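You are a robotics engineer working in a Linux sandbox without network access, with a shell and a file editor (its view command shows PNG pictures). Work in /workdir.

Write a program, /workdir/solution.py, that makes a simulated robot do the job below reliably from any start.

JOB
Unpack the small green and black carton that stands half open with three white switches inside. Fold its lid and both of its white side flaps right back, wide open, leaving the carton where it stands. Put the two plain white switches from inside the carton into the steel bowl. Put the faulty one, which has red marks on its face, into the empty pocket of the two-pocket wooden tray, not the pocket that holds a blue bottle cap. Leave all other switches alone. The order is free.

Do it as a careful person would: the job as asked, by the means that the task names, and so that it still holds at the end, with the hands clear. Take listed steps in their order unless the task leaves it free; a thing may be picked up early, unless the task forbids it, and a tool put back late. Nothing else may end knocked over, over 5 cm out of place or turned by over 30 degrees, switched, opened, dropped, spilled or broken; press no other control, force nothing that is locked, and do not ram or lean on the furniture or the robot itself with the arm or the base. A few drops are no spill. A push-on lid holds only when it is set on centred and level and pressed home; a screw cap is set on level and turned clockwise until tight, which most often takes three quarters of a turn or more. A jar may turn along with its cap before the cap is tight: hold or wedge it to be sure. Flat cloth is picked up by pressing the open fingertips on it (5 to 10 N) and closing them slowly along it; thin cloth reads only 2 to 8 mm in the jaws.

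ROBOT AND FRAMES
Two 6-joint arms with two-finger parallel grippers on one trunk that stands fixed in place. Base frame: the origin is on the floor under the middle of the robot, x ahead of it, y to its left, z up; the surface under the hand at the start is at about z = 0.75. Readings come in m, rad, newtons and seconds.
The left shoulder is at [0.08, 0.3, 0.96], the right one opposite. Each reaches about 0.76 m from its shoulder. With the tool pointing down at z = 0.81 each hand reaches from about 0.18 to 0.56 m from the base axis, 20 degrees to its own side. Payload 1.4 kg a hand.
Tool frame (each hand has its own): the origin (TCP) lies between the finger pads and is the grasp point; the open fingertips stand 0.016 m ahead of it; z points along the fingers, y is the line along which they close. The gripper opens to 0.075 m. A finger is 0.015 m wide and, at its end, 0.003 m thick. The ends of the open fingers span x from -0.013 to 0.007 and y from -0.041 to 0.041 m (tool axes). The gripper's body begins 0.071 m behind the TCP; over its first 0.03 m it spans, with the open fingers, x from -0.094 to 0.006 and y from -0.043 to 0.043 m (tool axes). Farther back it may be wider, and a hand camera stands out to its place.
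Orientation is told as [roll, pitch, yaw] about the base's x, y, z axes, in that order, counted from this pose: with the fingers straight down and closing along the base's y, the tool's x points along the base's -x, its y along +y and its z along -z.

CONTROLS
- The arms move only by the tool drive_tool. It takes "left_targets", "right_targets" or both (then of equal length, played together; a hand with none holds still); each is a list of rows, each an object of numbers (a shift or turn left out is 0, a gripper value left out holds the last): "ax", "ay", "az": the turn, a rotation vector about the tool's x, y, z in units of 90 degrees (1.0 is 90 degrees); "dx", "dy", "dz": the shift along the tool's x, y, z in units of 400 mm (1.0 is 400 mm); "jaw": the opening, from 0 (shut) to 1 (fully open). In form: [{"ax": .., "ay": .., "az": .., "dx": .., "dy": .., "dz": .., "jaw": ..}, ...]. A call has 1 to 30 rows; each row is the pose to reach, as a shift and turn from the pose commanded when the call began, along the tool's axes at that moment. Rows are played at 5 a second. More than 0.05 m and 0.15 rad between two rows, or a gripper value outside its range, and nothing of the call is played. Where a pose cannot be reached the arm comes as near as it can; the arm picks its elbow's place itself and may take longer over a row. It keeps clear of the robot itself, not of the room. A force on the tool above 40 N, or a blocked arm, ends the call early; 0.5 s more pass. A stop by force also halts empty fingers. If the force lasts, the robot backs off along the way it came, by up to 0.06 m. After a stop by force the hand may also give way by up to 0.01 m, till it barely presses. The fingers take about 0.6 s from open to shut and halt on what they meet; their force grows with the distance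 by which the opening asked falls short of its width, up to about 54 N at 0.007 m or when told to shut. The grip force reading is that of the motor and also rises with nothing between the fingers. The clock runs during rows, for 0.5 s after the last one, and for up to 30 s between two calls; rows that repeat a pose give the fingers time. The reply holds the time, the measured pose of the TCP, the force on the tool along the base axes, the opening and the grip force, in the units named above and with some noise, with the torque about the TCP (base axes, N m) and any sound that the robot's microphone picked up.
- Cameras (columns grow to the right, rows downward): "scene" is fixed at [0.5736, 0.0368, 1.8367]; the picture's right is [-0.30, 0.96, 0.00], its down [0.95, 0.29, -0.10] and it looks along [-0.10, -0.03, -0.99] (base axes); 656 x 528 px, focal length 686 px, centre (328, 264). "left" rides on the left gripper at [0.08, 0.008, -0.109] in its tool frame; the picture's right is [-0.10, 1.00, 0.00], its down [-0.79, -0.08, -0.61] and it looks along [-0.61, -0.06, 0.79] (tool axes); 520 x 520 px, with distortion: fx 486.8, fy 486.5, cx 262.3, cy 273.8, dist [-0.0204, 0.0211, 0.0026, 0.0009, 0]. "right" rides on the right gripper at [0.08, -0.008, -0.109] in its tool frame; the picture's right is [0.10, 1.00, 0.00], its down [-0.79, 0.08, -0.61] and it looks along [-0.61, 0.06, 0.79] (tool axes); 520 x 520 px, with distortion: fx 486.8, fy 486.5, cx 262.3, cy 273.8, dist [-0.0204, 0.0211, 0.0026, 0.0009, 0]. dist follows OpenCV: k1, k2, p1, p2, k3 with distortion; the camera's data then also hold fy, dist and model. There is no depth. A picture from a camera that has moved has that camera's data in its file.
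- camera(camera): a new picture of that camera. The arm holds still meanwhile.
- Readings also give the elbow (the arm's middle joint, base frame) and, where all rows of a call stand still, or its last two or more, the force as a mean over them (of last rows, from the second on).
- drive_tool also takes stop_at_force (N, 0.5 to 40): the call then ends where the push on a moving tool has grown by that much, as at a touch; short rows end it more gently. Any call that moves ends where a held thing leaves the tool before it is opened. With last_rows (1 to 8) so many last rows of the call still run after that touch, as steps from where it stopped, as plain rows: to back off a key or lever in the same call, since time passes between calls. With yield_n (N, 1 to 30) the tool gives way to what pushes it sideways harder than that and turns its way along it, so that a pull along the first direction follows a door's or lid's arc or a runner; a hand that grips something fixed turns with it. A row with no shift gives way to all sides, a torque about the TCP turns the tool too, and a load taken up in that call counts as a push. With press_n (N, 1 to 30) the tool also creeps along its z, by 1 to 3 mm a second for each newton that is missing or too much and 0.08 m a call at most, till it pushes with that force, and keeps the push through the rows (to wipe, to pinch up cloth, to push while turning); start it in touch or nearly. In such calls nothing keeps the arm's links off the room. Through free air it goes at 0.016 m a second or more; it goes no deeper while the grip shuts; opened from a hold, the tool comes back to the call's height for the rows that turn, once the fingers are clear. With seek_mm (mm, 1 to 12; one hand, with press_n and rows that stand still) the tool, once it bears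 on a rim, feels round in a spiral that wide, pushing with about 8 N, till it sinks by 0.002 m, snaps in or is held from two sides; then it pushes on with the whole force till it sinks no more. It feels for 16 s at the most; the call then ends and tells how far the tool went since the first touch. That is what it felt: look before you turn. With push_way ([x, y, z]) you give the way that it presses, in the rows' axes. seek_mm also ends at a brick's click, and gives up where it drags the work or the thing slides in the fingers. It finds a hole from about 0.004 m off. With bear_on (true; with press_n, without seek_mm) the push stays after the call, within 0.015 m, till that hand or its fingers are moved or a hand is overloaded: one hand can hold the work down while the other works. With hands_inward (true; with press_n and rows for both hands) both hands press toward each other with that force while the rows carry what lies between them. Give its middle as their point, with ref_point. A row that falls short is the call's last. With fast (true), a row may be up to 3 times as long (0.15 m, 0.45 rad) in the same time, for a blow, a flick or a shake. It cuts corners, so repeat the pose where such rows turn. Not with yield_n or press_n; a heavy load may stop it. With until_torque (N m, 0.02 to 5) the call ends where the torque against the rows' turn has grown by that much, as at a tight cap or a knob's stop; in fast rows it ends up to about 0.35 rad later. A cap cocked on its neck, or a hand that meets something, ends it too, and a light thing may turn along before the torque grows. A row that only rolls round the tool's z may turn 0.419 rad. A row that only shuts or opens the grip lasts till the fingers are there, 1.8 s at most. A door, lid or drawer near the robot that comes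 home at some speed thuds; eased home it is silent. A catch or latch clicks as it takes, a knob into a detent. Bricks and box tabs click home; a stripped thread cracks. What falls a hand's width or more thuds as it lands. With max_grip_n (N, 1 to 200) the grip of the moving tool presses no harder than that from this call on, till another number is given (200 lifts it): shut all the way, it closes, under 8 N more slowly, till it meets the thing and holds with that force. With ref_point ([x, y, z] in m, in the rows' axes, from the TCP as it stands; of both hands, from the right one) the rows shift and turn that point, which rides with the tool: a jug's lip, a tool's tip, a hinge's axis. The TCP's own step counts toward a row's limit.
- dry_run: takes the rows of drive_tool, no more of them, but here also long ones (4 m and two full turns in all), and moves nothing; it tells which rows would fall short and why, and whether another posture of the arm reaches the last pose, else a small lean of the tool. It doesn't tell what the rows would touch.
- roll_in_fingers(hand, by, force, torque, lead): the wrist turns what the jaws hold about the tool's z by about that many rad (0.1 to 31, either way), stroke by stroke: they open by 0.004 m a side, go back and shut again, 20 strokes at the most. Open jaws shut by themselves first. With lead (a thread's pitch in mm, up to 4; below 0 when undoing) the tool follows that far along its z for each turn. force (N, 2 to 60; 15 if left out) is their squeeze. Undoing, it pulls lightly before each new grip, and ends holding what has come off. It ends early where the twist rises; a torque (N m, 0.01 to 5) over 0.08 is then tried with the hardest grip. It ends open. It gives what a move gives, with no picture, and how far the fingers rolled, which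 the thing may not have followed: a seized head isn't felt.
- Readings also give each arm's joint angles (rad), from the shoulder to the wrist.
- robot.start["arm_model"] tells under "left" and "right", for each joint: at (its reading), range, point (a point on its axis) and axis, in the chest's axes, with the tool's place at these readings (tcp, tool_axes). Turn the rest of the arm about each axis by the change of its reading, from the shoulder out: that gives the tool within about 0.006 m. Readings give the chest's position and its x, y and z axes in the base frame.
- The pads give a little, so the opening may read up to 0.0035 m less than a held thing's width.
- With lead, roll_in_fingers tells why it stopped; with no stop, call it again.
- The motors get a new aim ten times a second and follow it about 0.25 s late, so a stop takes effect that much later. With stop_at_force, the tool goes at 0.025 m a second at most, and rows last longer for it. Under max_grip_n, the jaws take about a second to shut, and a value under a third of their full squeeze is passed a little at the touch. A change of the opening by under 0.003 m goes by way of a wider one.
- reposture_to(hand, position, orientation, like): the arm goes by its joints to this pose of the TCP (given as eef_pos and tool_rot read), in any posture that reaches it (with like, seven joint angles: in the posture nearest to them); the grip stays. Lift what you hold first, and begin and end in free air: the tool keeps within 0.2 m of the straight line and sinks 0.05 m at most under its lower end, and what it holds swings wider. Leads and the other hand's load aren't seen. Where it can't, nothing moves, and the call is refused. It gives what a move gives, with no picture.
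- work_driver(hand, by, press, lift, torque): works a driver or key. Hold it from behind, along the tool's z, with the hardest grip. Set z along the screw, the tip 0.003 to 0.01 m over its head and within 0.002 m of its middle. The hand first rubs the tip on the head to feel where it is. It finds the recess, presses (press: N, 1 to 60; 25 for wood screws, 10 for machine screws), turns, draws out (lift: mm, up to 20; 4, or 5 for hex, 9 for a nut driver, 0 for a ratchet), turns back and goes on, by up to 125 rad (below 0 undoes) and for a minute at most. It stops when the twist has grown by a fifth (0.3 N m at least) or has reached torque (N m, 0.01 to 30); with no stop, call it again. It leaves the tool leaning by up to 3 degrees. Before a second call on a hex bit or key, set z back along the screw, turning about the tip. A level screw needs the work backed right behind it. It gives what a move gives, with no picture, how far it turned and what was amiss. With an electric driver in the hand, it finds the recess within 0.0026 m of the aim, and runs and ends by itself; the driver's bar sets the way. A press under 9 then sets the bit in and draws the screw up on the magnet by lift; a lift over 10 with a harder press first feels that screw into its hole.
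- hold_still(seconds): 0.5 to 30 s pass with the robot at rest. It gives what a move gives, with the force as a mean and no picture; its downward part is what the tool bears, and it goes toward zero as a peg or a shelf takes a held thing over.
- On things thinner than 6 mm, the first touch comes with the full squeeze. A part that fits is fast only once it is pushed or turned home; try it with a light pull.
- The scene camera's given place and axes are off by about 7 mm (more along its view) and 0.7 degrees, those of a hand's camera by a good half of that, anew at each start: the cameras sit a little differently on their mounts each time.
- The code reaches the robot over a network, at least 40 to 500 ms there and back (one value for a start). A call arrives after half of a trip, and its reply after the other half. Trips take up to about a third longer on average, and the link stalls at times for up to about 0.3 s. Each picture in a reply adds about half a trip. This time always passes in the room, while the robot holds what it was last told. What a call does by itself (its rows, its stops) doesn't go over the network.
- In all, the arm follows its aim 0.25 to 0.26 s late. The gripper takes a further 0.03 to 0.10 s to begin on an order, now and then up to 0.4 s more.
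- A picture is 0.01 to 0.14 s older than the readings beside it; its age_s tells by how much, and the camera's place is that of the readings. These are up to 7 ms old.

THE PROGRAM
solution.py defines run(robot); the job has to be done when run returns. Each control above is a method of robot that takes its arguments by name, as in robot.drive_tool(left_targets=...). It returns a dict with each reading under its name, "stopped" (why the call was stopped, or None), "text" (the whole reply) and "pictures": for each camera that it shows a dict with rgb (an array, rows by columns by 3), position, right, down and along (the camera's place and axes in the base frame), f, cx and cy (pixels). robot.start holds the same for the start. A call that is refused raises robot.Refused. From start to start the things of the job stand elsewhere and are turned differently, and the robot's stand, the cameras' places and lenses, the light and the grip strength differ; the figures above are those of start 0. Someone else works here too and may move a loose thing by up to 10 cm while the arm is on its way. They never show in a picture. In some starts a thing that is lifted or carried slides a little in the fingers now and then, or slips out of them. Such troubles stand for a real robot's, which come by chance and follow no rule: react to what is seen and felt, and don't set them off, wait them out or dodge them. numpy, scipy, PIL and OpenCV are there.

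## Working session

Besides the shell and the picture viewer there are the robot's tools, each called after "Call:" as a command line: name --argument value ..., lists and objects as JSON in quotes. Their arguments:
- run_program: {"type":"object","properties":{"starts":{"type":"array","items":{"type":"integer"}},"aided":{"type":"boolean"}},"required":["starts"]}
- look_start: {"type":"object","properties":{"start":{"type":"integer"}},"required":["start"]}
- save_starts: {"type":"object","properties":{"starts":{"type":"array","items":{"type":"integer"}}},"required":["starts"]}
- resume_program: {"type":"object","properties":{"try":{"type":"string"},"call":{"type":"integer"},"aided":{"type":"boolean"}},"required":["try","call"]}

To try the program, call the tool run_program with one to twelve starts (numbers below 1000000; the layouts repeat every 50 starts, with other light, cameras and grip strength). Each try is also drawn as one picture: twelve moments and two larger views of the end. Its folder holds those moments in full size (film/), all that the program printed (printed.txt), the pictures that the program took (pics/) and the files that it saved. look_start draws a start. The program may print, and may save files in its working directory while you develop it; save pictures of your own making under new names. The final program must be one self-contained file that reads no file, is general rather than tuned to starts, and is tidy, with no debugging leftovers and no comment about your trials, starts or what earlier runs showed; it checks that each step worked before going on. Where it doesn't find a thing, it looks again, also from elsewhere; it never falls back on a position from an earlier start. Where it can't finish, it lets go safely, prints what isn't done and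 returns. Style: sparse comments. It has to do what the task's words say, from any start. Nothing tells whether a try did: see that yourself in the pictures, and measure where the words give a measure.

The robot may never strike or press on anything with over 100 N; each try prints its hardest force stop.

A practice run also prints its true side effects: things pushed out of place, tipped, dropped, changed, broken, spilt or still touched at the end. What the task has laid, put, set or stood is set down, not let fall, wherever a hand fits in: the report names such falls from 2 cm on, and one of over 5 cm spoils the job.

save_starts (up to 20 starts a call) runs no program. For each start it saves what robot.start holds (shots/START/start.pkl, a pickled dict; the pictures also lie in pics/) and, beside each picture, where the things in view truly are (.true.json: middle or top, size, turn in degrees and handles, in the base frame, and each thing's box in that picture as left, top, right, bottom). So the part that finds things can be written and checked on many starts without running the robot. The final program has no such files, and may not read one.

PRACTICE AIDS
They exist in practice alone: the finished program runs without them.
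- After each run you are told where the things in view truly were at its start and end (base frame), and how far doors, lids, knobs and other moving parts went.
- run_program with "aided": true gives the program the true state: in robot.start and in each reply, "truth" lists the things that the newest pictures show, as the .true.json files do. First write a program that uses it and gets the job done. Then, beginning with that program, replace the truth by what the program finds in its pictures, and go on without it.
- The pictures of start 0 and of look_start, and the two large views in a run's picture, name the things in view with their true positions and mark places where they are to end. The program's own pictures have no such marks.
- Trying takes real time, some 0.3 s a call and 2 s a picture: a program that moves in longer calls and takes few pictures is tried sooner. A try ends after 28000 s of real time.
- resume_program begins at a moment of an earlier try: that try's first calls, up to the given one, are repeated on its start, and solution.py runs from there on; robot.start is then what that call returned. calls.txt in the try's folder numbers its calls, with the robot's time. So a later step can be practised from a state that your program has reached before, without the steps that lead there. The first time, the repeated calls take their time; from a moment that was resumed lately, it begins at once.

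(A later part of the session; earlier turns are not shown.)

View /workdir/view/m0.png

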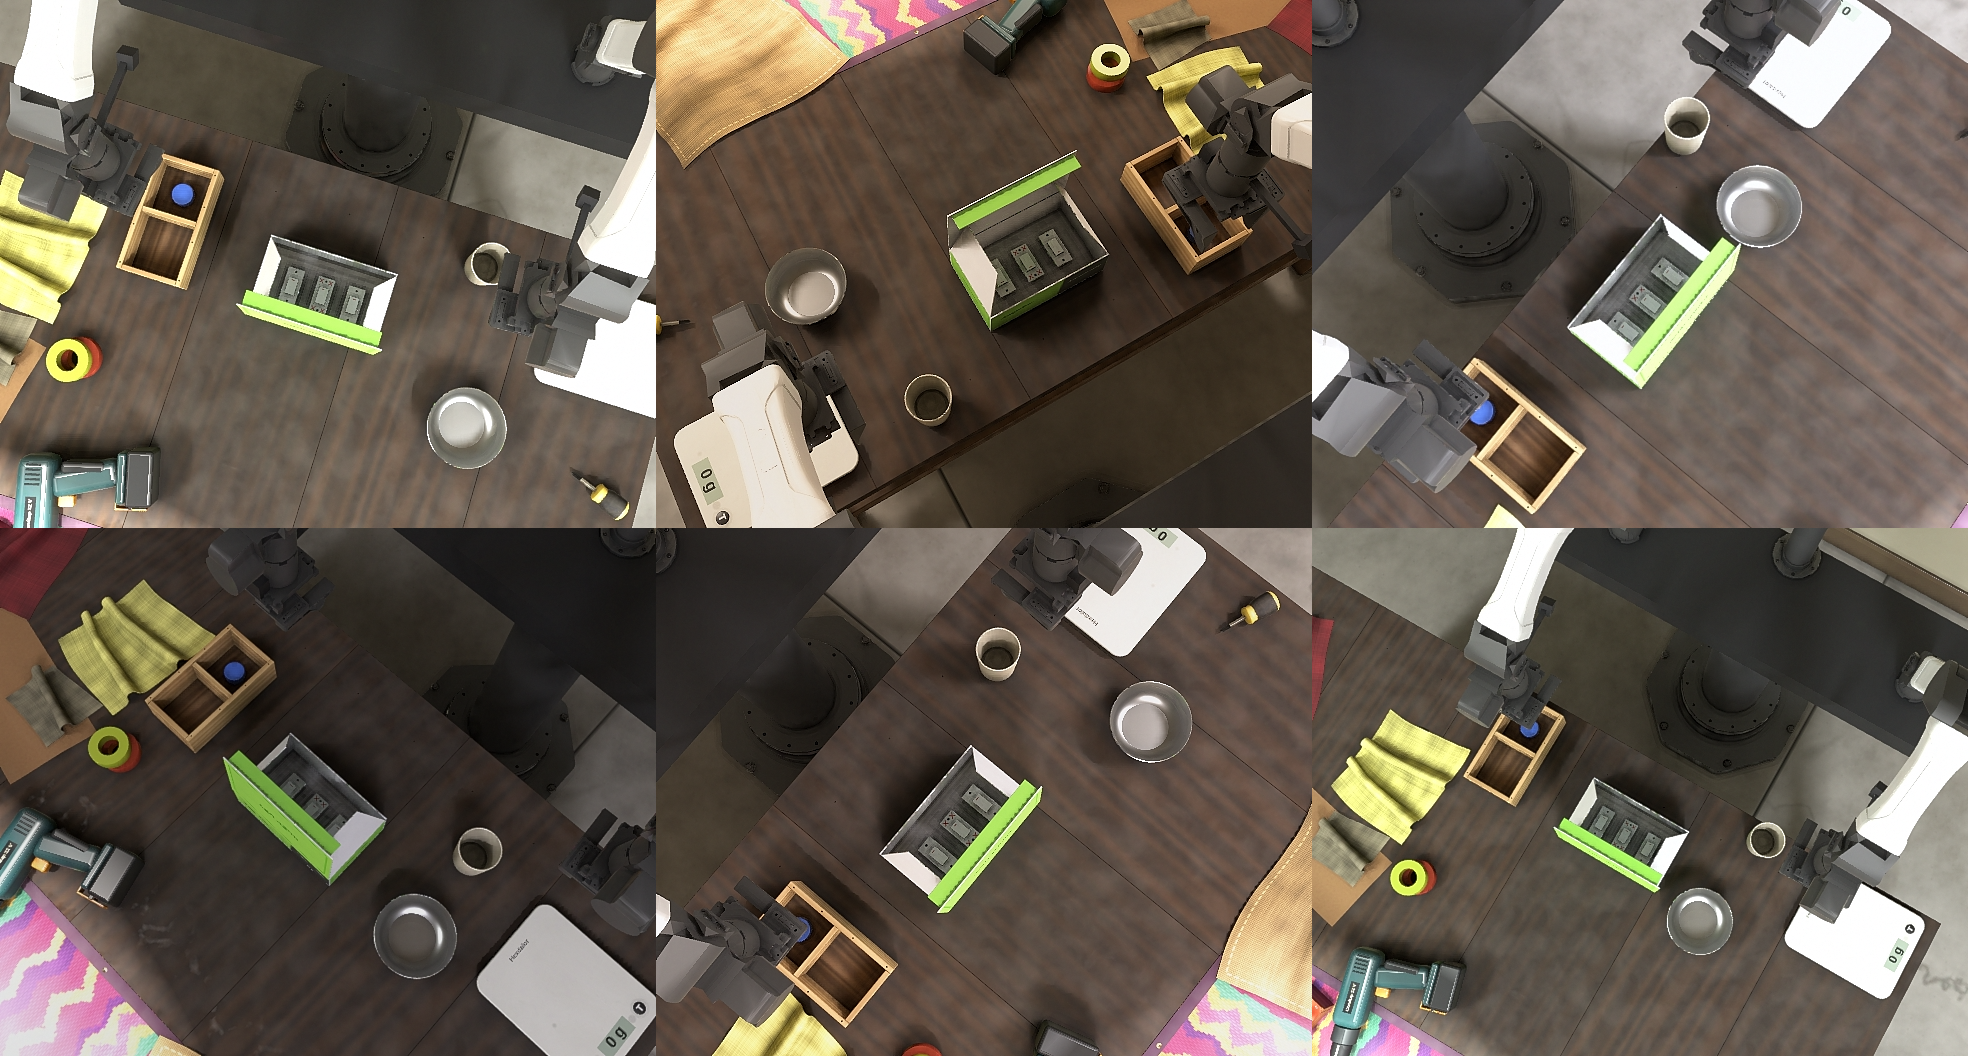

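```bash
cd /workdir; python3 - <<'E'
from PIL import Image
import json,numpy as np
W=Image.new('RGB',(660*3,660*2))
for i,s in enumerate([0,1,4,7,21,3]):
    T=json.load(open(f'shots/{s}/pics/000_scene.true.json'))['things']
    b=[t for t in T if t['name'].startswith('red-c')][0]['box']
    cx,cy=(b[0]+b[2])//2,(b[1]+b[3])//2
    W.paste(Image.open(f'/workdir/shots/{s}/pics/000_scene.png').crop((cx-110,cy-110,cx+110,cy+110)).resize((660,660),Image.LANCZOS),((i%3)*660,(i//3)*660))
W.save(f'/workdir/view/z.png')
E
```

```text
(no output)
```

View /workdir/view/z.png

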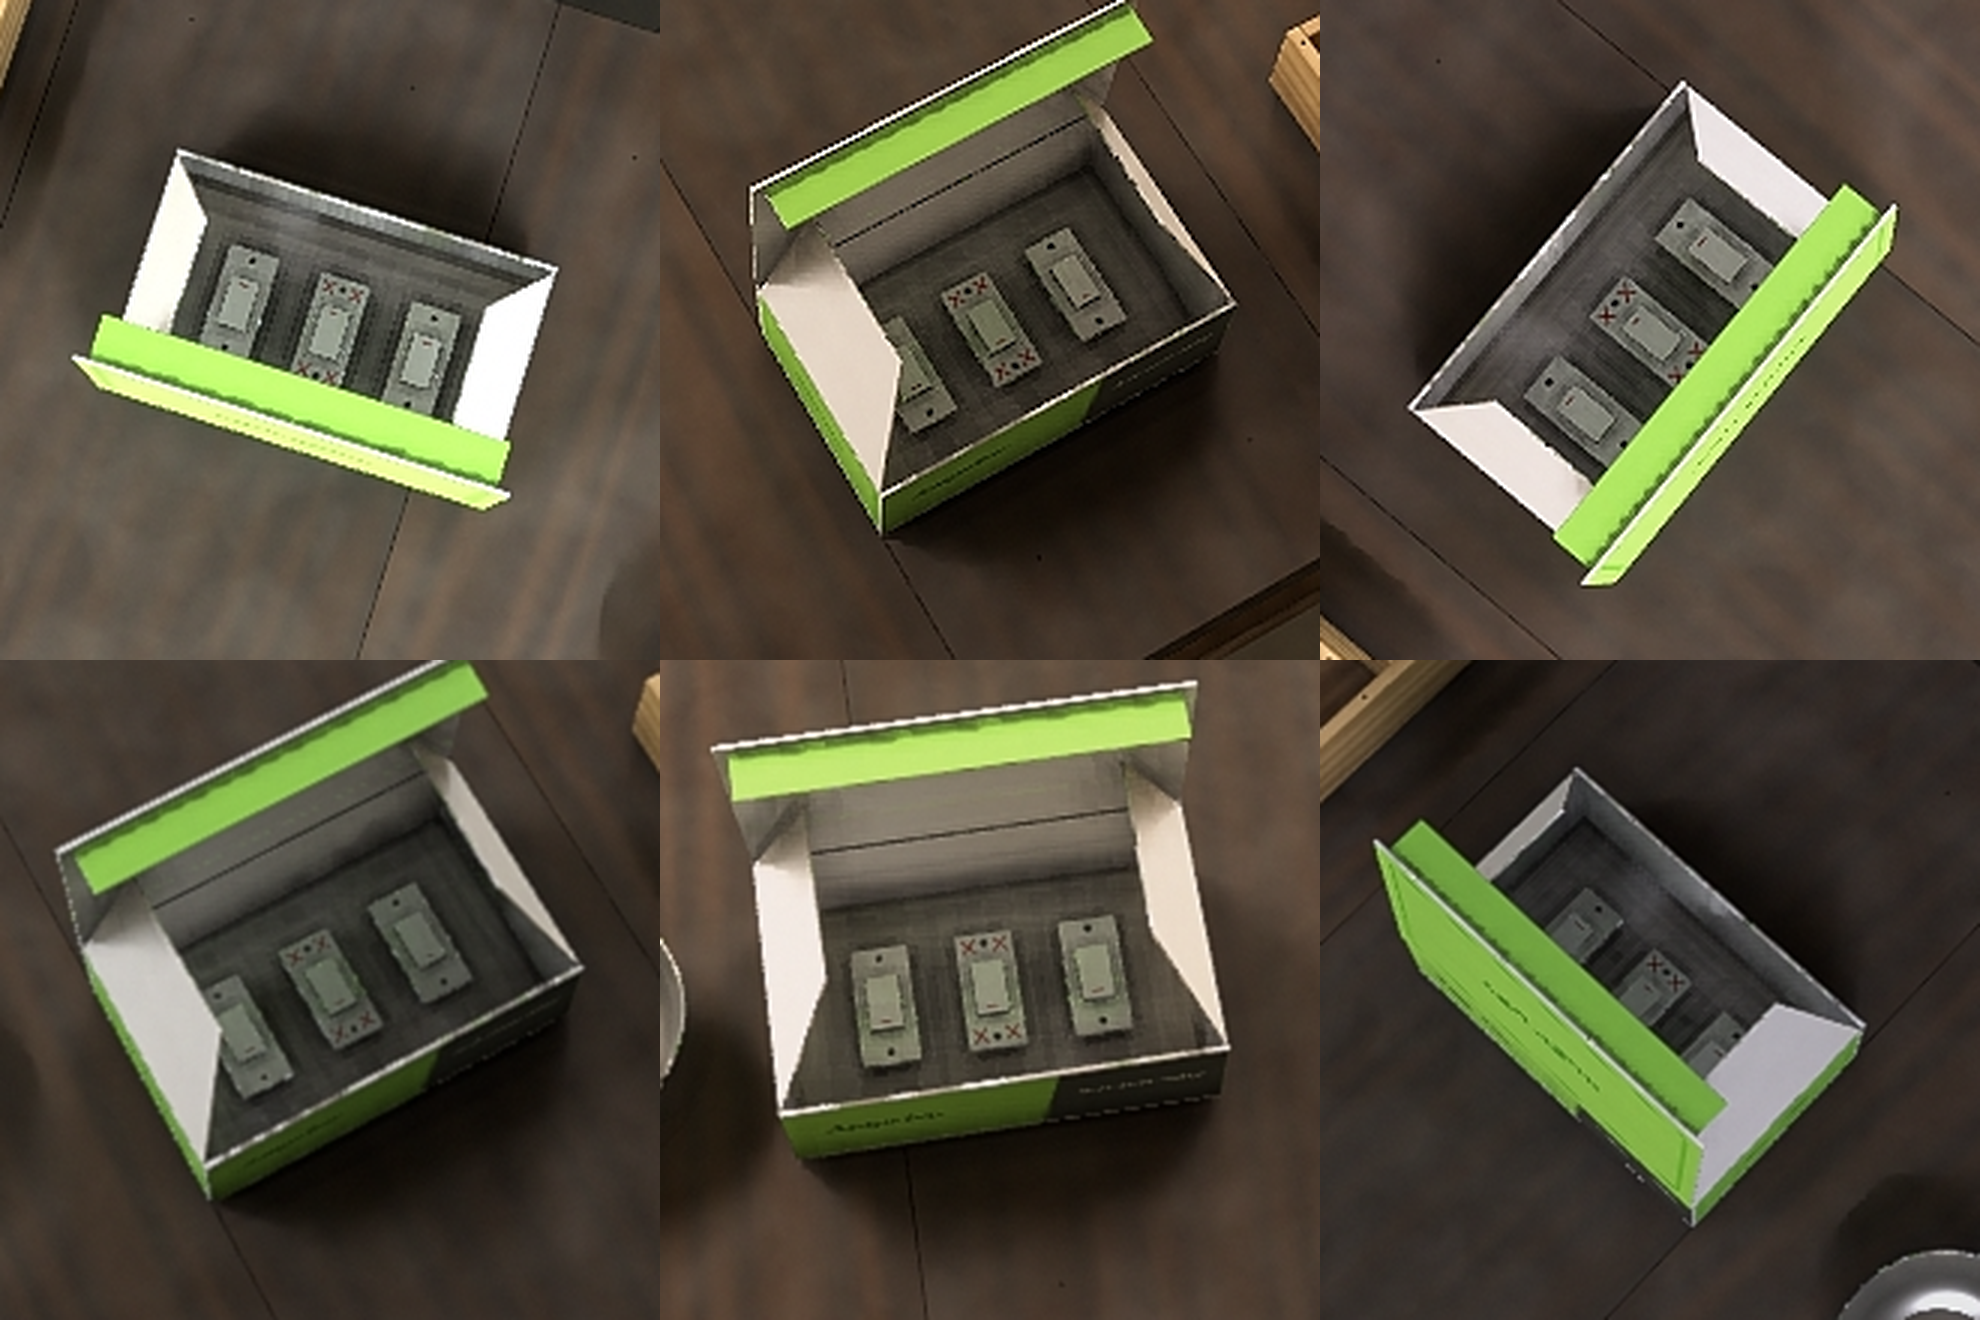

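```bash
cd /workdir
cat > dev/kin.py <<'E'
import numpy as np, pickle
from scipy.spatial.transform import Rotation as Ro
def rot(v):
    v=np.asarray(v,float); a=np.linalg.norm(v)
    if a<1e-12: return np.eye(3)
    k=v/a; K=np.array([[0,-k[2],k[1]],[k[2],0,-k[0]],[-k[1],k[0],0]])
    return np.eye(3)+np.sin(a)*K+(1-np.cos(a))*K@K
def rvec(R): return Ro.from_matrix(R).as_rotvec()
R0=np.diag([-1.,1,-1])
IDX=[0,1,3,4,5,6]
class Kin:
    def __init__(s,m,chest):
        s.at=np.array(m['at'])[IDX]; s.ax=np.array(m['axis'])[IDX]; s.ax/=np.linalg.norm(s.ax,axis=1)[:,None]
        s.pt=np.array(m['point'])[IDX]+chest; s.rng=np.array(m['range'])[IDX]
        s.tcp=np.array(m['tcp'])+chest; U,_,V=np.linalg.svd(np.array(m['tool_axes']).T); s.R=U@V
    def fk(s,q,full=False):
        R=np.eye(3);t=np.zeros(3);A=[];P=[]
        for i in range(6):
            A.append(R@s.ax[i]);P.append(R@s.pt[i]+t)
            Ri=rot(s.ax[i]*(q[i]-s.at[i])); t=R@(s.pt[i]-Ri@s.pt[i])+t; R=R@Ri
        p=R@s.tcp+t
        if full: return p,R@s.R,np.array(A),np.array(P)
        return p,R@s.R
    def ik(s,p,R,q=None,n=60):
        q=(s.at if q is None else q).copy()
        for _ in range(n):
            pp,RR,A,P=s.fk(q,True)
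            e=np.r_[p-pp,0.2*rvec(R@RR.T)]
            if np.linalg.norm(e)<2e-4: break
            J=np.vstack([np.cross(A,pp-P).T,0.2*A.T])
            d=np.linalg.solve(J.T@J+1e-4*np.eye(6),J.T@e)
            d*=min(1,0.4/np.abs(d).max())
            q=np.clip(q+d,s.rng[:,0],s.rng[:,1])
        return q,np.linalg.norm(e)
def ori(tilt,yaw=0,roll=0):
    return rot([0,0,np.radians(yaw)])@rot([0,-np.radians(tilt),0])@R0@rot([0,0,np.radians(roll)])
if __name__=='__main__':
    d=pickle.load(open('shots/0/start.pkl','rb'))
    K={h:Kin(d['arm_model'][h],np.array(d['chest position'])) for h in ('left','right')}
    k=K['left']
    for z in (0.765,0.83,0.9):
      for mode in ('yaw0','radial'):
        print('z',z,mode,'min tilt')
        for y in (-0.12,-0.07,-0.02,0.03,0.08,0.15,0.25):
            row=[]
            for x in (0.45,0.5,0.55,0.6,0.63,0.67,0.7,0.74,0.78,0.82):
                yaw=0 if mode=='yaw0' else np.degrees(np.arctan2(y-0.3,x-0.06))
                r='--'
                for t in range(0,95,5):
                    q,e=k.ik(np.array([x,y,z]),ori(t,yaw))
                    if e<1e-3: r=t;break
                row.append(f'{r:>3}')
            print(f'{y:6}',*row)
E
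python3 dev/kin.py
```

```text
z 0.765 yaw0 min tilt
 -0.12  25  35  50  60  75  --  --  --  --  --
 -0.07  15  25  35  50  55  70  --  --  --  --
 -0.02   5  15  25  40  45  55  70  --  --  --
  0.03   0  10  20  30  40  50  55  75  --  --
  0.08   0   0  15  25  30  40  50  65  --  --
  0.15   0   0   5  20  25  35  45  55  70  --
  0.25   0   0   5  15  20  30  40  50  60  --
z 0.765 radial min tilt
 -0.12  20  30  40  50  55  70  --  --  --  --
 -0.07  15  20  30  40  50  60  70  --  --  --
 -0.02   5  15  25  35  40  50  60  80  --  --
  0.03   0  10  20  30  35  45  55  65  --  --
  0.08   0   5  15  25  30  40  50  60  80  --
  0.15   0   0   5  20  25  35  40  55  70  --
  0.25   0   0   5  15  20  30  40  50  60  --
z 0.83 yaw0 min tilt
 -0.12  30  40  50  60  70  --  --  --  --  --
 -0.07  15  30  40  50  55  70  85  --  --  --
 -0.02   5  20  30  40  50  60  65  --  --  --
  0.03   0  10  20  35  40  50  60  70  --  --
  0.08   0   5  15  25  35  45  50  65  80  --
  0.15   0   0  10  20  30  35  45  55  70  --
  0.25   0   0   5  15  25  35  40  50  60  80
z 0.83 radial min tilt
 -0.12  25  30  40  50  60  70  85  --  --  --
 -0.07  15  25  35  45  50  60  70  --  --  --
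 -0.02  10  15  25  35  45  50  60  75  --  --
  0.03   0  10  20  30  35  45  55  65  90  --
  0.08   0   5  15  25  35  40  50  60  75  --
  0.15   0   0  10  20  30  35  45  55  65  --
  0.25   0   0   5  15  25  35  40  50  60  80
z 0.9 yaw0 min tilt
 -0.12  35  45  55  65  75  90  --  --  --  --
 -0.07  25  35  45  55  60  70  85  --  --  --
 -0.02  15  25  35  45  50  60  70  85  --  --
  0.03   5  15  25  40  45  55  60  75  --  --
  0.08   0  10  20  30  40  50  55  65  80  --
  0.15   0   5  15  25  35  40  50  60  70  --
  0.25   0   0  10  20  30  35  45  55  65  80
z 0.9 radial min tilt
 -0.12  30  35  45  55  60  70  80  --  --  --
 -0.07  20  30  40  45  55  60  70  90  --  --
 -0.02  15  20  30  40  45  55  65  75  --  --
  0.03   5  15  25  35  40  50  55  70  85  --
  0.08   0  10  20  30  35  45  50  65  75  --
  0.15   0   5  15  25  30  40  50  55  70  90
  0.25   0   0  10  20  30  35  45  55  65  80
```

```bash
cd /workdir; cat > dev/lib.py <<'E'
import numpy as np, pickle, sys
from kin import *
LOG=[]
def pose_of(r,h):
    a=r[h+'_tool_rot']
    return np.array(r[h+'_eef_pos']), rot([0,0,a[2]])@rot([0,a[1],0])@rot([a[0],0,0])@R0
class Bot:
    def __init__(s,robot):
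        s.r=robot; s.last=robot.start
        d=pickle.load(open('/workdir/shots/0/start.pkl','rb'))
        s.K={h:Kin(d['arm_model'][h],np.array(d['chest position'])) for h in ('left','right')}
        s.cmd={h:pose_of(s.last,h) for h in s.K}
        s.jaw={h:1.0 for h in s.K}
    def meas(s,h): return pose_of(s.last,h)
    def rows(s,h,path,jaw):
        p0,R0_=s.cmd[h]; out=[]
        for p,R in path:
            d=R0_.T@(p-p0)/0.4; a=rvec(R0_.T@R)/(np.pi/2)
            out.append(dict(dx=d[0],dy=d[1],dz=d[2],ax=a[0],ay=a[1],az=a[2],jaw=jaw))
        return [{k:float(v) for k,v in r.items()} for r in out]
    def interp(s,a,b,step=0.035,astep=0.13,n=None):
        v=rvec(a[1].T@b[1])
        n=n or max(1,int(np.ceil(max(np.linalg.norm(b[0]-a[0])/step,np.linalg.norm(v)/astep))))
        return [(a[0]+(b[0]-a[0])*t,a[1]@rot(v*t)) for t in np.arange(1,n+1)/n]
    def play(s,h,path,jaw=None,**kw):
        if jaw is not None: s.jaw[h]=jaw
        for i in range(0,len(path),30):
            c=path[i:i+30]
            s.last=s.r.drive_tool(**{h+'_targets':s.rows(h,c,s.jaw[h])},**kw)
            s.cmd[h]=c[-1]
            s.note(h)
            if s.last['stopped']:
                print('STOPPED',s.last['stopped']); s.cmd[h]=s.meas(h); break
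        return s.last
    def note(s,h):
        p,R=s.meas(h)
        LOG.append((h,s.cmd[h],{k:v for k,v in s.last.items() if k!='pictures'}))
        print(h,'t',s.last['t'],'p',p.round(4),'err',((p-s.cmd[h][0])*1e3).round(1),'aerr',np.degrees(rvec(R@s.cmd[h][1].T)).round(1),'F',s.last[h+'_contact_force'],'w',s.last[h+'_grip_width'],s.last[h+'_grasp_force'],list(s.last.get('pictures',{})))
    def move(s,h,p,R=None,jaw=None,step=0.035,hold=0,**kw):
        R=s.cmd[h][1] if R is None else R
        path=s.interp(s.cmd[h],(np.array(p,float),R),step)
        return s.play(h,path+[path[-1]]*hold,jaw,**kw)
    def cam(s,c):
        r=s.r.camera(camera=c); s.lastcam=r
        return r['pictures'][c]
    def truth(s,r=None):
        t=(r or s.lastcam).get('truth')
        return t
E
cat > solution.py <<'E'
import sys; sys.path.insert(0,'/workdir/dev')
from lib import *
def run(robot):
    b=Bot(robot)
    import os; print(os.getcwd())
    print(type(robot.start.get('truth')), str(robot.start.get('truth'))[:300])
    b.move('right',[0.40,-0.3,1.0]); print(b.last['text']); print(b.last.keys())
    b.move('left',[0.40,0.3,1.0])
    b.move('right',[0.42,-0.12,1.02],ori(0,0))
    b.move('left',[0.42,0.14,1.06],ori(55,-75))
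    b.cam('left'); print(b.lastcam['text']); print(b.lastcam.keys())
    b.move('right',[0.42,-0.12,1.02],ori(0,0),jaw=0.0,hold=4)
    b.cam('left');b.cam('right')
    b.move('right',[0.42,-0.12,1.02],ori(0,90),jaw=0.0,hold=1)
    b.cam('left')
    b.move('right',[0.42,-0.12,1.02],ori(0,90),jaw=1.0,hold=4)
    b.cam('left')
    b.move('left',[0.40,0.3,1.0],ori(0,0))
    b.move('right',[0.6,-0.15,1.15],ori(90,0,90))
    b.cam('scene')
    b.move('right',[0.6,-0.15,1.15],ori(90,0,0))
    b.cam('scene')
    b.move('right',[0.45,-0.15,1.0],ori(10,10))
    b.move('right',[0.46,-0.03,0.92],ori(10,10))
    b.cam('right')
    pickle.dump(LOG,open('log.pkl','wb'))
E
```

```text
(no output)
```

Call:
run_program --starts '[0]' --aided true

```text
start 0: the program ran to its end; ended at 32 s after 20 calls; force stops 0; side effects: none; picture: runs/005_start0/film.png
truly, at the start (base frame, m): small pale green carton lid middle [0.566, 0.015, 0.885], turned to 86.1 degrees (shut 0.0, open 170.0); small pale green carton left flap middle [0.517, 0.1, 0.842], turned to 64.9 degrees (shut 0.0, open 175.0); small pale green carton right flap middle [0.517, -0.07, 0.842], turned to 64.9 degrees (shut 0.0, open 175.0); red-crossed returned switch middle [0.51, 0.015, 0.76], turned 180.0 degrees; divided wooden tray near part top [0.514, -0.245, 0.755], turned -180.0 degrees; piano switch middle [0.51, 0.065, 0.76], turned 180.0 degrees; steel bowl middle [0.635, 0.283, 0.773], turned 0.0 degrees; piano switch middle [0.51, -0.035, 0.76], turned 180.0 degrees; plastic cup middle [0.39, 0.245, 0.788], turned -180.0 degrees; blue bottle cap middle [0.422, -0.245, 0.763], turned -180.0 degrees; divided wooden tray middle [0.47, -0.245, 0.777], turned -180.0 degrees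; kitchen scale middle [0.45, 0.475, 0.759], turned -180.0 degrees; yellow duster middle [0.575, -0.454, 0.757], its own corners [[0.681, -0.378, 0.751], [0.46, -0.36, 0.753], [0.469, -0.536, 0.751], [0.653, -0.554, 0.751]], 67% lying open; piano switch rocker middle [0.51, 0.065, 0.771], turned to 0.0 degrees (shut 0.0, open 10.0); piano switch rocker middle [0.51, -0.035, 0.771], turned to 0.0 degrees (shut 0.0, open 10.0); piano switch rocker middle [0.51, 0.015, 0.771], turned to 0.0 degrees (shut 0.0, open 10.0)
truly, at the end (base frame, m): small pale green carton lid middle [0.566, 0.015, 0.885], turned to 86.1 degrees (shut 0.0, open 170.0); small pale green carton left flap middle [0.517, 0.1, 0.842], turned to 64.9 degrees (shut 0.0, open 175.0); small pale green carton right flap middle [0.517, -0.07, 0.842], turned to 64.9 degrees (shut 0.0, open 175.0); red-crossed returned switch middle [0.51, 0.015, 0.76], turned 180.0 degrees; divided wooden tray near part top [0.514, -0.245, 0.755], turned -180.0 degrees; piano switch middle [0.51, 0.065, 0.76], turned 180.0 degrees; steel bowl middle [0.635, 0.283, 0.773], turned 0.0 degrees; piano switch middle [0.51, -0.035, 0.76], turned 180.0 degrees; divided wooden tray middle [0.47, -0.245, 0.777], turned -180.0 degrees; blue bottle cap middle [0.422, -0.245, 0.763], turned -180.0 degrees; piano switch rocker middle [0.51, -0.035, 0.771], turned to 0.0 degrees (shut 0.0, open 10.0); plastic cup middle [0.39, 0.245, 0.788], turned -180.0 degrees; piano switch rocker middle [0.51, 0.015, 0.771], turned to 0.0 degrees (shut 0.0, open 10.0); small pale green carton middle [0.51, 0.015, 0.782], turned -90.0 degrees; piano switch rocker middle [0.51, 0.065, 0.771], turned to 0.0 degrees (shut 0.0, open 10.0); kitchen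 scale middle [0.45, 0.475, 0.759], turned -180.0 degrees
truly, parts that move: small pale green carton lid turns from 0 (shut) to 170 (open) degrees: 86.1 at the start, 86.1 to 86.1 on the way, 86.1 at the end; small pale green carton left flap turns from 0 (shut) to 175 (open) degrees: 64.9 at the start, 64.9 to 64.9 on the way, 64.9 at the end; small pale green carton right flap turns from 0 (shut) to 175 (open) degrees: 64.9 at the start, 64.9 to 64.9 on the way, 64.9 at the end; piano switch rocker turns from 0 (shut) to 10 (open) degrees: 0 at the start, 0 to 0 on the way, 0 at the end; piano switch rocker turns from 0 (shut) to 10 (open) degrees: 0 at the start, 0 to 0 on the way, 0 at the end; piano switch rocker turns from 0 (shut) to 10 (open) degrees: 0 at the start, 0 to 0 on the way, 0 at the end
-0.01, 0.04, 0.02]
left_grip_width: 0.0751
left_grasp_force: 0.0
left_joint angles: [0.005, 0.468, 0.0, 1.628, 1.049, 1.571, -0.005]
left_elbow: [0.1992, 0.3009, 1.1956]
right_eef_pos: [0.4017, -0.302, 1.0]
right_tool_rot: [-0.005, -0.009, 0.0]
right_contact_force: [-5.3, -0.2, -2.3]
right_ft_torque: [0.04, -0.07, 0.07]
right_grip_width: 0.0751
right_grasp_force: 0.0
right_joint angles: [-0.003, 0.45, 0.0, 1.189, 1.494, 1.576, -0.002]
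right_elbow: [0.1917, -0.2975, 1.1974]
right joints allow a turn about the tool's z of: [2.094, -2.094]
chest position: [-0.0001, 0.0, 0.96]
chest axes: [[1.0, 0.0, 0.0], [0.0, 1.0, 0.0], [0.0, 0.0, 1.0]]
dict_keys(['stopped', 'text', 't', 'left_eef_pos', 'left_tool_rot', 'left_contact_force', 'left_ft_torque', 'left_grip_width', 'left_grasp_force', 'left_joint angles', 'left_elbow', 'right_eef_pos', 'right_tool_rot', 'right_contact_force', 'right_ft_torque', 'right_grip_width', 'right_grasp_force', 'right_joint angles', 'right_elbow', "right joints allow a turn about the tool's z of", 'chest position', 'chest axes', 'truth', 'pictures'])
left t 2.8 p [0.397  0.2994 1.0006] err [-3.  -0.6  0.6] aerr [0.  0.1 0. ] F [-7.9, -0.3, -4.4] w 0.0751 0.1 []
right t 3.8 p [ 0.4046 -0.2498  1.0056] err [ -15.4 -129.8  -14.4] aerr [ 0.  -0.7  0.1] F [-5.1, -1.2, -3.0] w 0.0751 0.1 []
left t 7.0 p [0.4202 0.1418 1.0585] err [ 0.2  1.8 -1.5] aerr [0.3 0.4 0.6] F [3.2, 0.0, 0.4] w 0.0751 0.0 []
taken
dict_keys(['stopped', 'text', 'taken', 'truth', 'pictures'])
right t 9.2 p [ 0.4042 -0.2497  1.0054] err [ -15.8 -129.7  -14.6] aerr [ 0.  -0.4  0.1] F [-4.6, -0.6, -1.2] w 0.0002 39.6 []
right t 12.9 p [ 0.4054 -0.2524  1.001 ] err [ -14.6 -132.4  -19. ] aerr [-0.2  0.3 -0.6] F [1.9, -0.2, 0.7] w 0.0002 38.8 []
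right t 15.0 p [ 0.4049 -0.2524  1.001 ] err [ -15.1 -132.4  -19. ] aerr [-0.2  0.2 -0.5] F [3.6, 0.2, 1.4] w 0.0744 0.1 []
left t 18.5 p [0.398  0.2983 1.0015] err [-2.  -1.7  1.5] aerr [-0.4 -0.4 -0.6] F [-2.5, 0.5, -1.5] w 0.0751 0.1 []
right t 24.2 p [ 0.585  -0.2829  1.1291] err [ -15.  -132.9  -20.9] aerr [-0.5  0.4 -0.2] F [-1.4, -0.5, 0.1] w 0.0744 0.0 []
right t 27.6 p [ 0.5849 -0.281   1.1261] err [ -15.1 -131.   -23.9] aerr [ 0.1  0.3 -0.2] F [3.9, 0.4, -0.5] w 0.0744 0.2 []
right t 30.6 p [ 0.434  -0.2815  0.9854] err [ -16.  -131.5  -14.6] aerr [-0.  -0.7 -0.4] F [-8.1, -0.7, -4.9] w 0.0744 0.1 []
right t 32.1 p [ 0.4448 -0.1609  0.9052] err [ -15.2 -130.9  -14.8] aerr [ 0.  -0.2  0. ] F [-8.5, -4.1, -1.7] w 0.0744 0.1 []
```

```bash
cd /workdir; ls -R runs/005_start0; head -30 runs/005_start0/printed.txt | cut -c1-300; cat runs/005_start0/calls.txt | cut -c1-200; cat > dev/mont.py <<'E'
import sys
from PIL import Image
out=sys.argv[1]; cols=int(sys.argv[2]); sc=float(sys.argv[3]); fs=sys.argv[4:]
ims=[Image.open(f).convert('RGB') for f in fs]
ims=[i.resize((int(i.width*sc),int(i.height*sc)),Image.LANCZOS) for i in ims]
w=max(i.width for i in ims);h=max(i.height for i in ims)
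W=Image.new('RGB',(w*cols,h*((len(ims)+cols-1)//cols)))
for k,i in enumerate(ims): W.paste(i,((k%cols)*w,(k//cols)*h))
W.save(out)
E
python3 dev/mont.py view/a.png 3 1 $(ls runs/005_start0/pics/*.png | grep -v 000_)
```

```text
runs/005_start0:
calls.txt
film
film.png
log.pkl
pics
printed.txt
solution.py

runs/005_start0/film:
00_0s.png
01_7s.png
02_7s.png
03_13s.png
04_18s.png
05_18s.png
06_24s.png
07_24s.png
08_24s.png
09_28s.png
10_28s.png
11_32s.png

runs/005_start0/pics:
000_left.json
000_left.png
000_right.json
000_right.png
000_scene.json
000_scene.png
006_left.json
006_left.png
008_left.json
008_left.png
009_right.json
009_right.png
012_left.json
012_left.png
014_left.json
014_left.png
019_scene.json
019_scene.png
021_scene.json
021_scene.png
024_right.json
024_right.png
/workdir/runs/005_start0
<class 'list'> [{'name': 'small pale green carton lid', 'centre': [0.566, 0.015, 0.885], 'handles': [[0.564, 0.015, 0.941]], 'moves': 'turns', 'axis': [0.0, 1.0, 0.0], 'pivot': [0.572, 0.015, 0.816], 'now': 86.1, 'shut_open': [0.0, 170.0]}, {'name': 'small pale green carton left flap', 'centre': [0.
right t 1.4 p [ 0.4017 -0.302   1.    ] err [ 1.7 -2.   0. ] aerr [-0.  -0.4  0.1] F [-5.3, -0.2, -2.3] w 0.0751 0.0 []
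t: 1.4
left_eef_pos: [0.3964, 0.2984, 0.8846]
left_tool_rot: [0.0, 0.003, -0.01]
left_contact_force: [0.0, 0.0, 0.1]
left_ft_torque: [-0.01, 0.04, 0.02]
left_grip_width: 0.0751
left_grasp_force: 0.0
left_joint angles: [0.005, 0.468, 0.0, 1.628, 1.049, 1.571, -0.005]
left_elbow: [0.1992, 0.3009, 1.1956]
right_eef_pos: [0.4017, -0.302, 1.0]
right_tool_rot: [-0.005, -0.009, 0.0]
right_contact_force: [-5.3, -0.2, -2.3]
right_ft_torque: [0.04, -0.07, 0.07]
right_grip_width: 0.0751
right_grasp_force: 0.0
right_joint angles: [-0.003, 0.45, 0.0, 1.189, 1.494, 1.576, -0.002]
right_elbow: [0.1917, -0.2975, 1.1974]
right joints allow a turn about the tool's z of: [2.094, -2.094]
chest position: [-0.0001, 0.0, 0.96]
chest axes: [[1.0, 0.0, 0.0], [0.0, 1.0, 0.0], [0.0, 0.0, 1.0]]
dict_keys(['stopped', 'text', 't', 'left_eef_pos', 'left_tool_rot', 'left_contact_force', 'left_ft_torque', 'left_grip_width', 'left_grasp_force', 'left_joint angles', 'left_elbow', 'right_eef_pos', 'right_tool_rot', 'right_contact_force', 'right_ft_torque', 'right_grip_width', 'right_grasp_force', 
left t 2.8 p [0.397  0.2994 1.0006] err [-3.  -0.6  0.6] aerr [0.  0.1 0. ] F [-7.9, -0.3, -4.4] w 0.0751 0.1 []
right t 3.8 p [ 0.4046 -0.2498  1.0056] err [ -15.4 -129.8  -14.4] aerr [ 0.  -0.7  0.1] F [-5.1, -1.2, -3.0] w 0.0751 0.1 []
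left t 7.0 p [0.4202 0.1418 1.0585] err [ 0.2  1.8 -1.5] aerr [0.3 0.4 0.6] F [3.2, 0.0, 0.4] w 0.0751 0.0 []
taken
dict_keys(['stopped', 'text', 'taken', 'truth', 'pictures'])
right t 9.2 p [ 0.4042 -0.2497  1.0054] err [ -15.8 -129.7  -14.6] aerr [ 0.  -0.4  0.1] F [-4.6, -0.6, -1.2] w 0.0002 39.6 []
1 1.4 s drive_tool
2 2.8 s drive_tool
3 3.8 s drive_tool
4 7.0 s drive_tool
5 7.1 s camera
6 9.2 s drive_tool
7 9.2 s camera
8 9.4 s camera
9 12.9 s drive_tool
10 13.0 s camera
11 15.0 s drive_tool
12 15.1 s camera
13 18.5 s drive_tool
14 24.2 s drive_tool
15 24.3 s camera
16 27.6 s drive_tool
17 27.7 s camera
18 30.6 s drive_tool
19 32.1 s drive_tool
20 32.3 s camera
```

View /workdir/view/a.png

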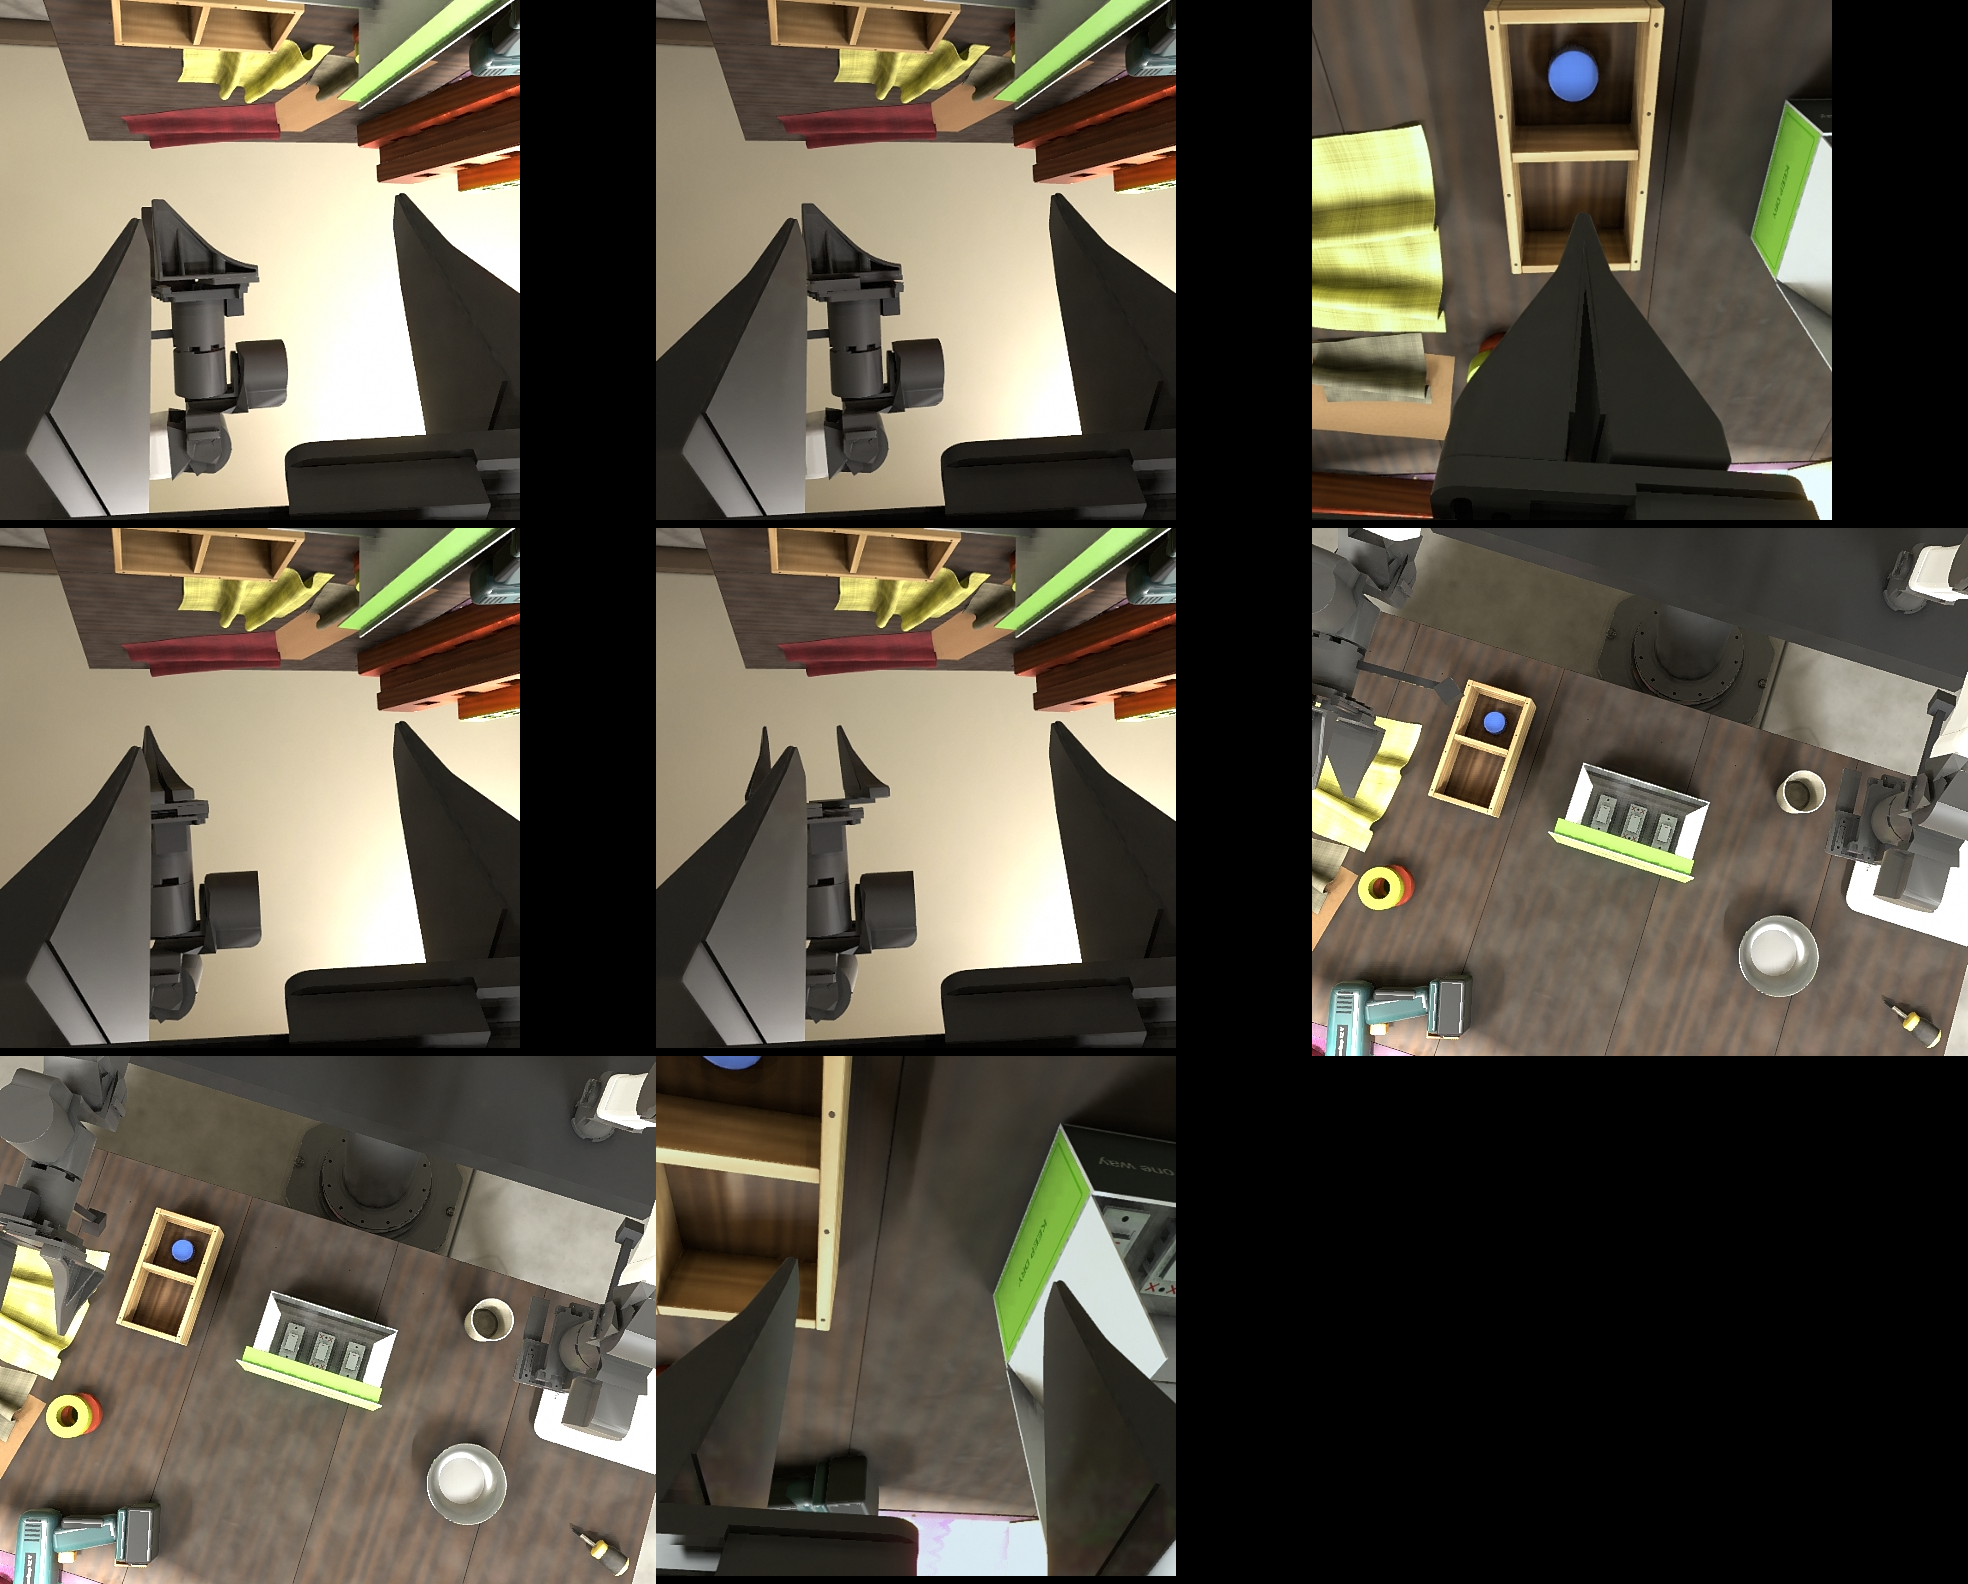

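View /workdir/runs/005_start0/film.png

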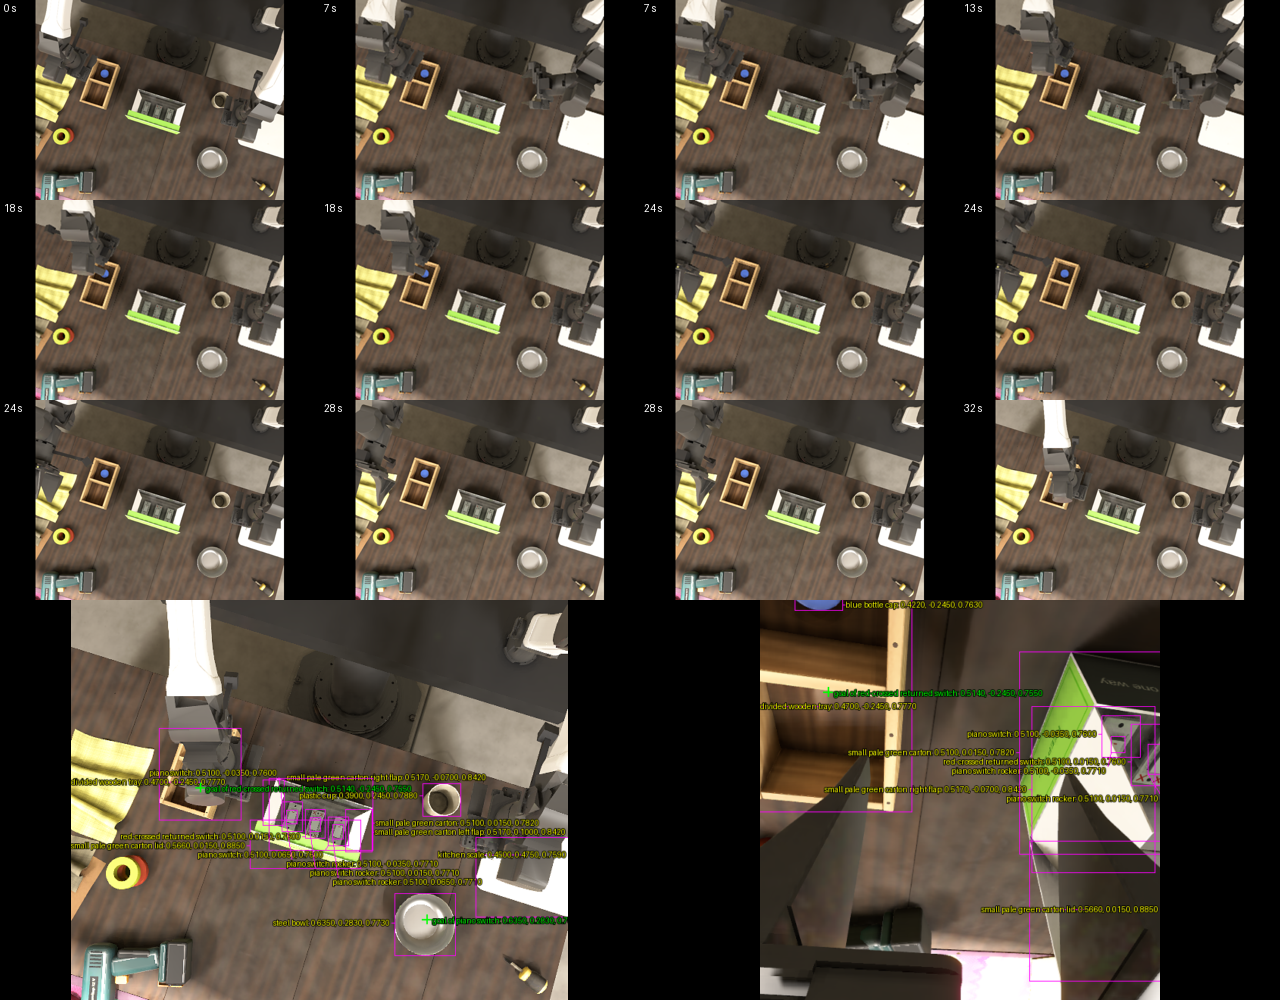

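```bash
cd /workdir; cat > dev/viz.py <<'E'
import json,numpy as np,cv2,pickle
def load(f):
    d=json.load(open(f.replace('.png','.json'))); d={k:(np.array(v) if isinstance(v,list) else v) for k,v in d.items()}
    d['rgb']=cv2.imread(f)[:,:,::-1].copy(); return d
def proj(p,P):
    P=np.atleast_2d(P)-p['position']; x=P@p['right']/(P@p['along']); y=P@p['down']/(P@p['along'])
    if 'dist' in p:
        k1,k2,p1,p2,k3=p['dist']; r=x*x+y*y; g=1+k1*r+k2*r*r
        x,y=x*g+2*p1*x*y+p2*(r+2*x*x), y*g+p1*(r+2*y*y)+2*p2*x*y
    return np.c_[p['f']*x+p['cx'],p.get('fy',p['f'])*y+p['cy']]
E
python3 - <<'E'
import sys; sys.path.insert(0,'dev')
from viz import *; from lib import *
L=pickle.load(open('runs/005_start0/log.pkl','rb'))
def grid(f,r,plane,S,off=(0,0)):
    p=load(f); P,R=pose_of(r,'right')
    a=np.arange(-0.15,0.13,0.0004); z=np.arange(-0.28,0.04,0.0004)
    A,Z=np.meshgrid(a,z)
    T=np.c_[A.ravel(),0*A.ravel(),Z.ravel()] if plane=='x' else np.c_[0*A.ravel(),A.ravel(),Z.ravel()]
    uv=proj(p,P+T@R.T).reshape(*A.shape,2).astype('f4')+np.float32(off)
    im=cv2.remap(p['rgb'],uv[...,0],uv[...,1],cv2.INTER_CUBIC)
    im=(255*(im/255.)**0.55).astype('u1')
    for v in np.arange(-0.14,0.13,0.02):
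        x=int((v+0.15)/0.0004); cv2.line(im,(x,0),(x,800),(255,0,0) if abs(v)<1e-6 else (0,200,255),1); cv2.putText(im,f'{v*1e3:.0f}',(x,12),0,0.4,(255,0,0))
    for v in np.arange(-0.28,0.04,0.02):
        x=int((v+0.28)/0.0004); cv2.line(im,(0,x),(800,x),(255,0,0) if abs(v)<1e-6 else (0,200,255),1); cv2.putText(im,f'{v*1e3:.0f}',(0,x),0,0.4,(255,0,0))
    return im
g=lambda t:[l[2] for l in L if abs(l[2]['t']-t)<0.01][0]
d='runs/005_start0/pics/'
cv2.imwrite('view/a.png',np.hstack([grid(d+'008_left.png',g(9.2),'x',1),grid(d+'019_scene.png',g(24.2),'x',1),grid(d+'014_left.png',g(15.0),'y',1)])[:,:,::-1])
E
```

```text
(no output)
```

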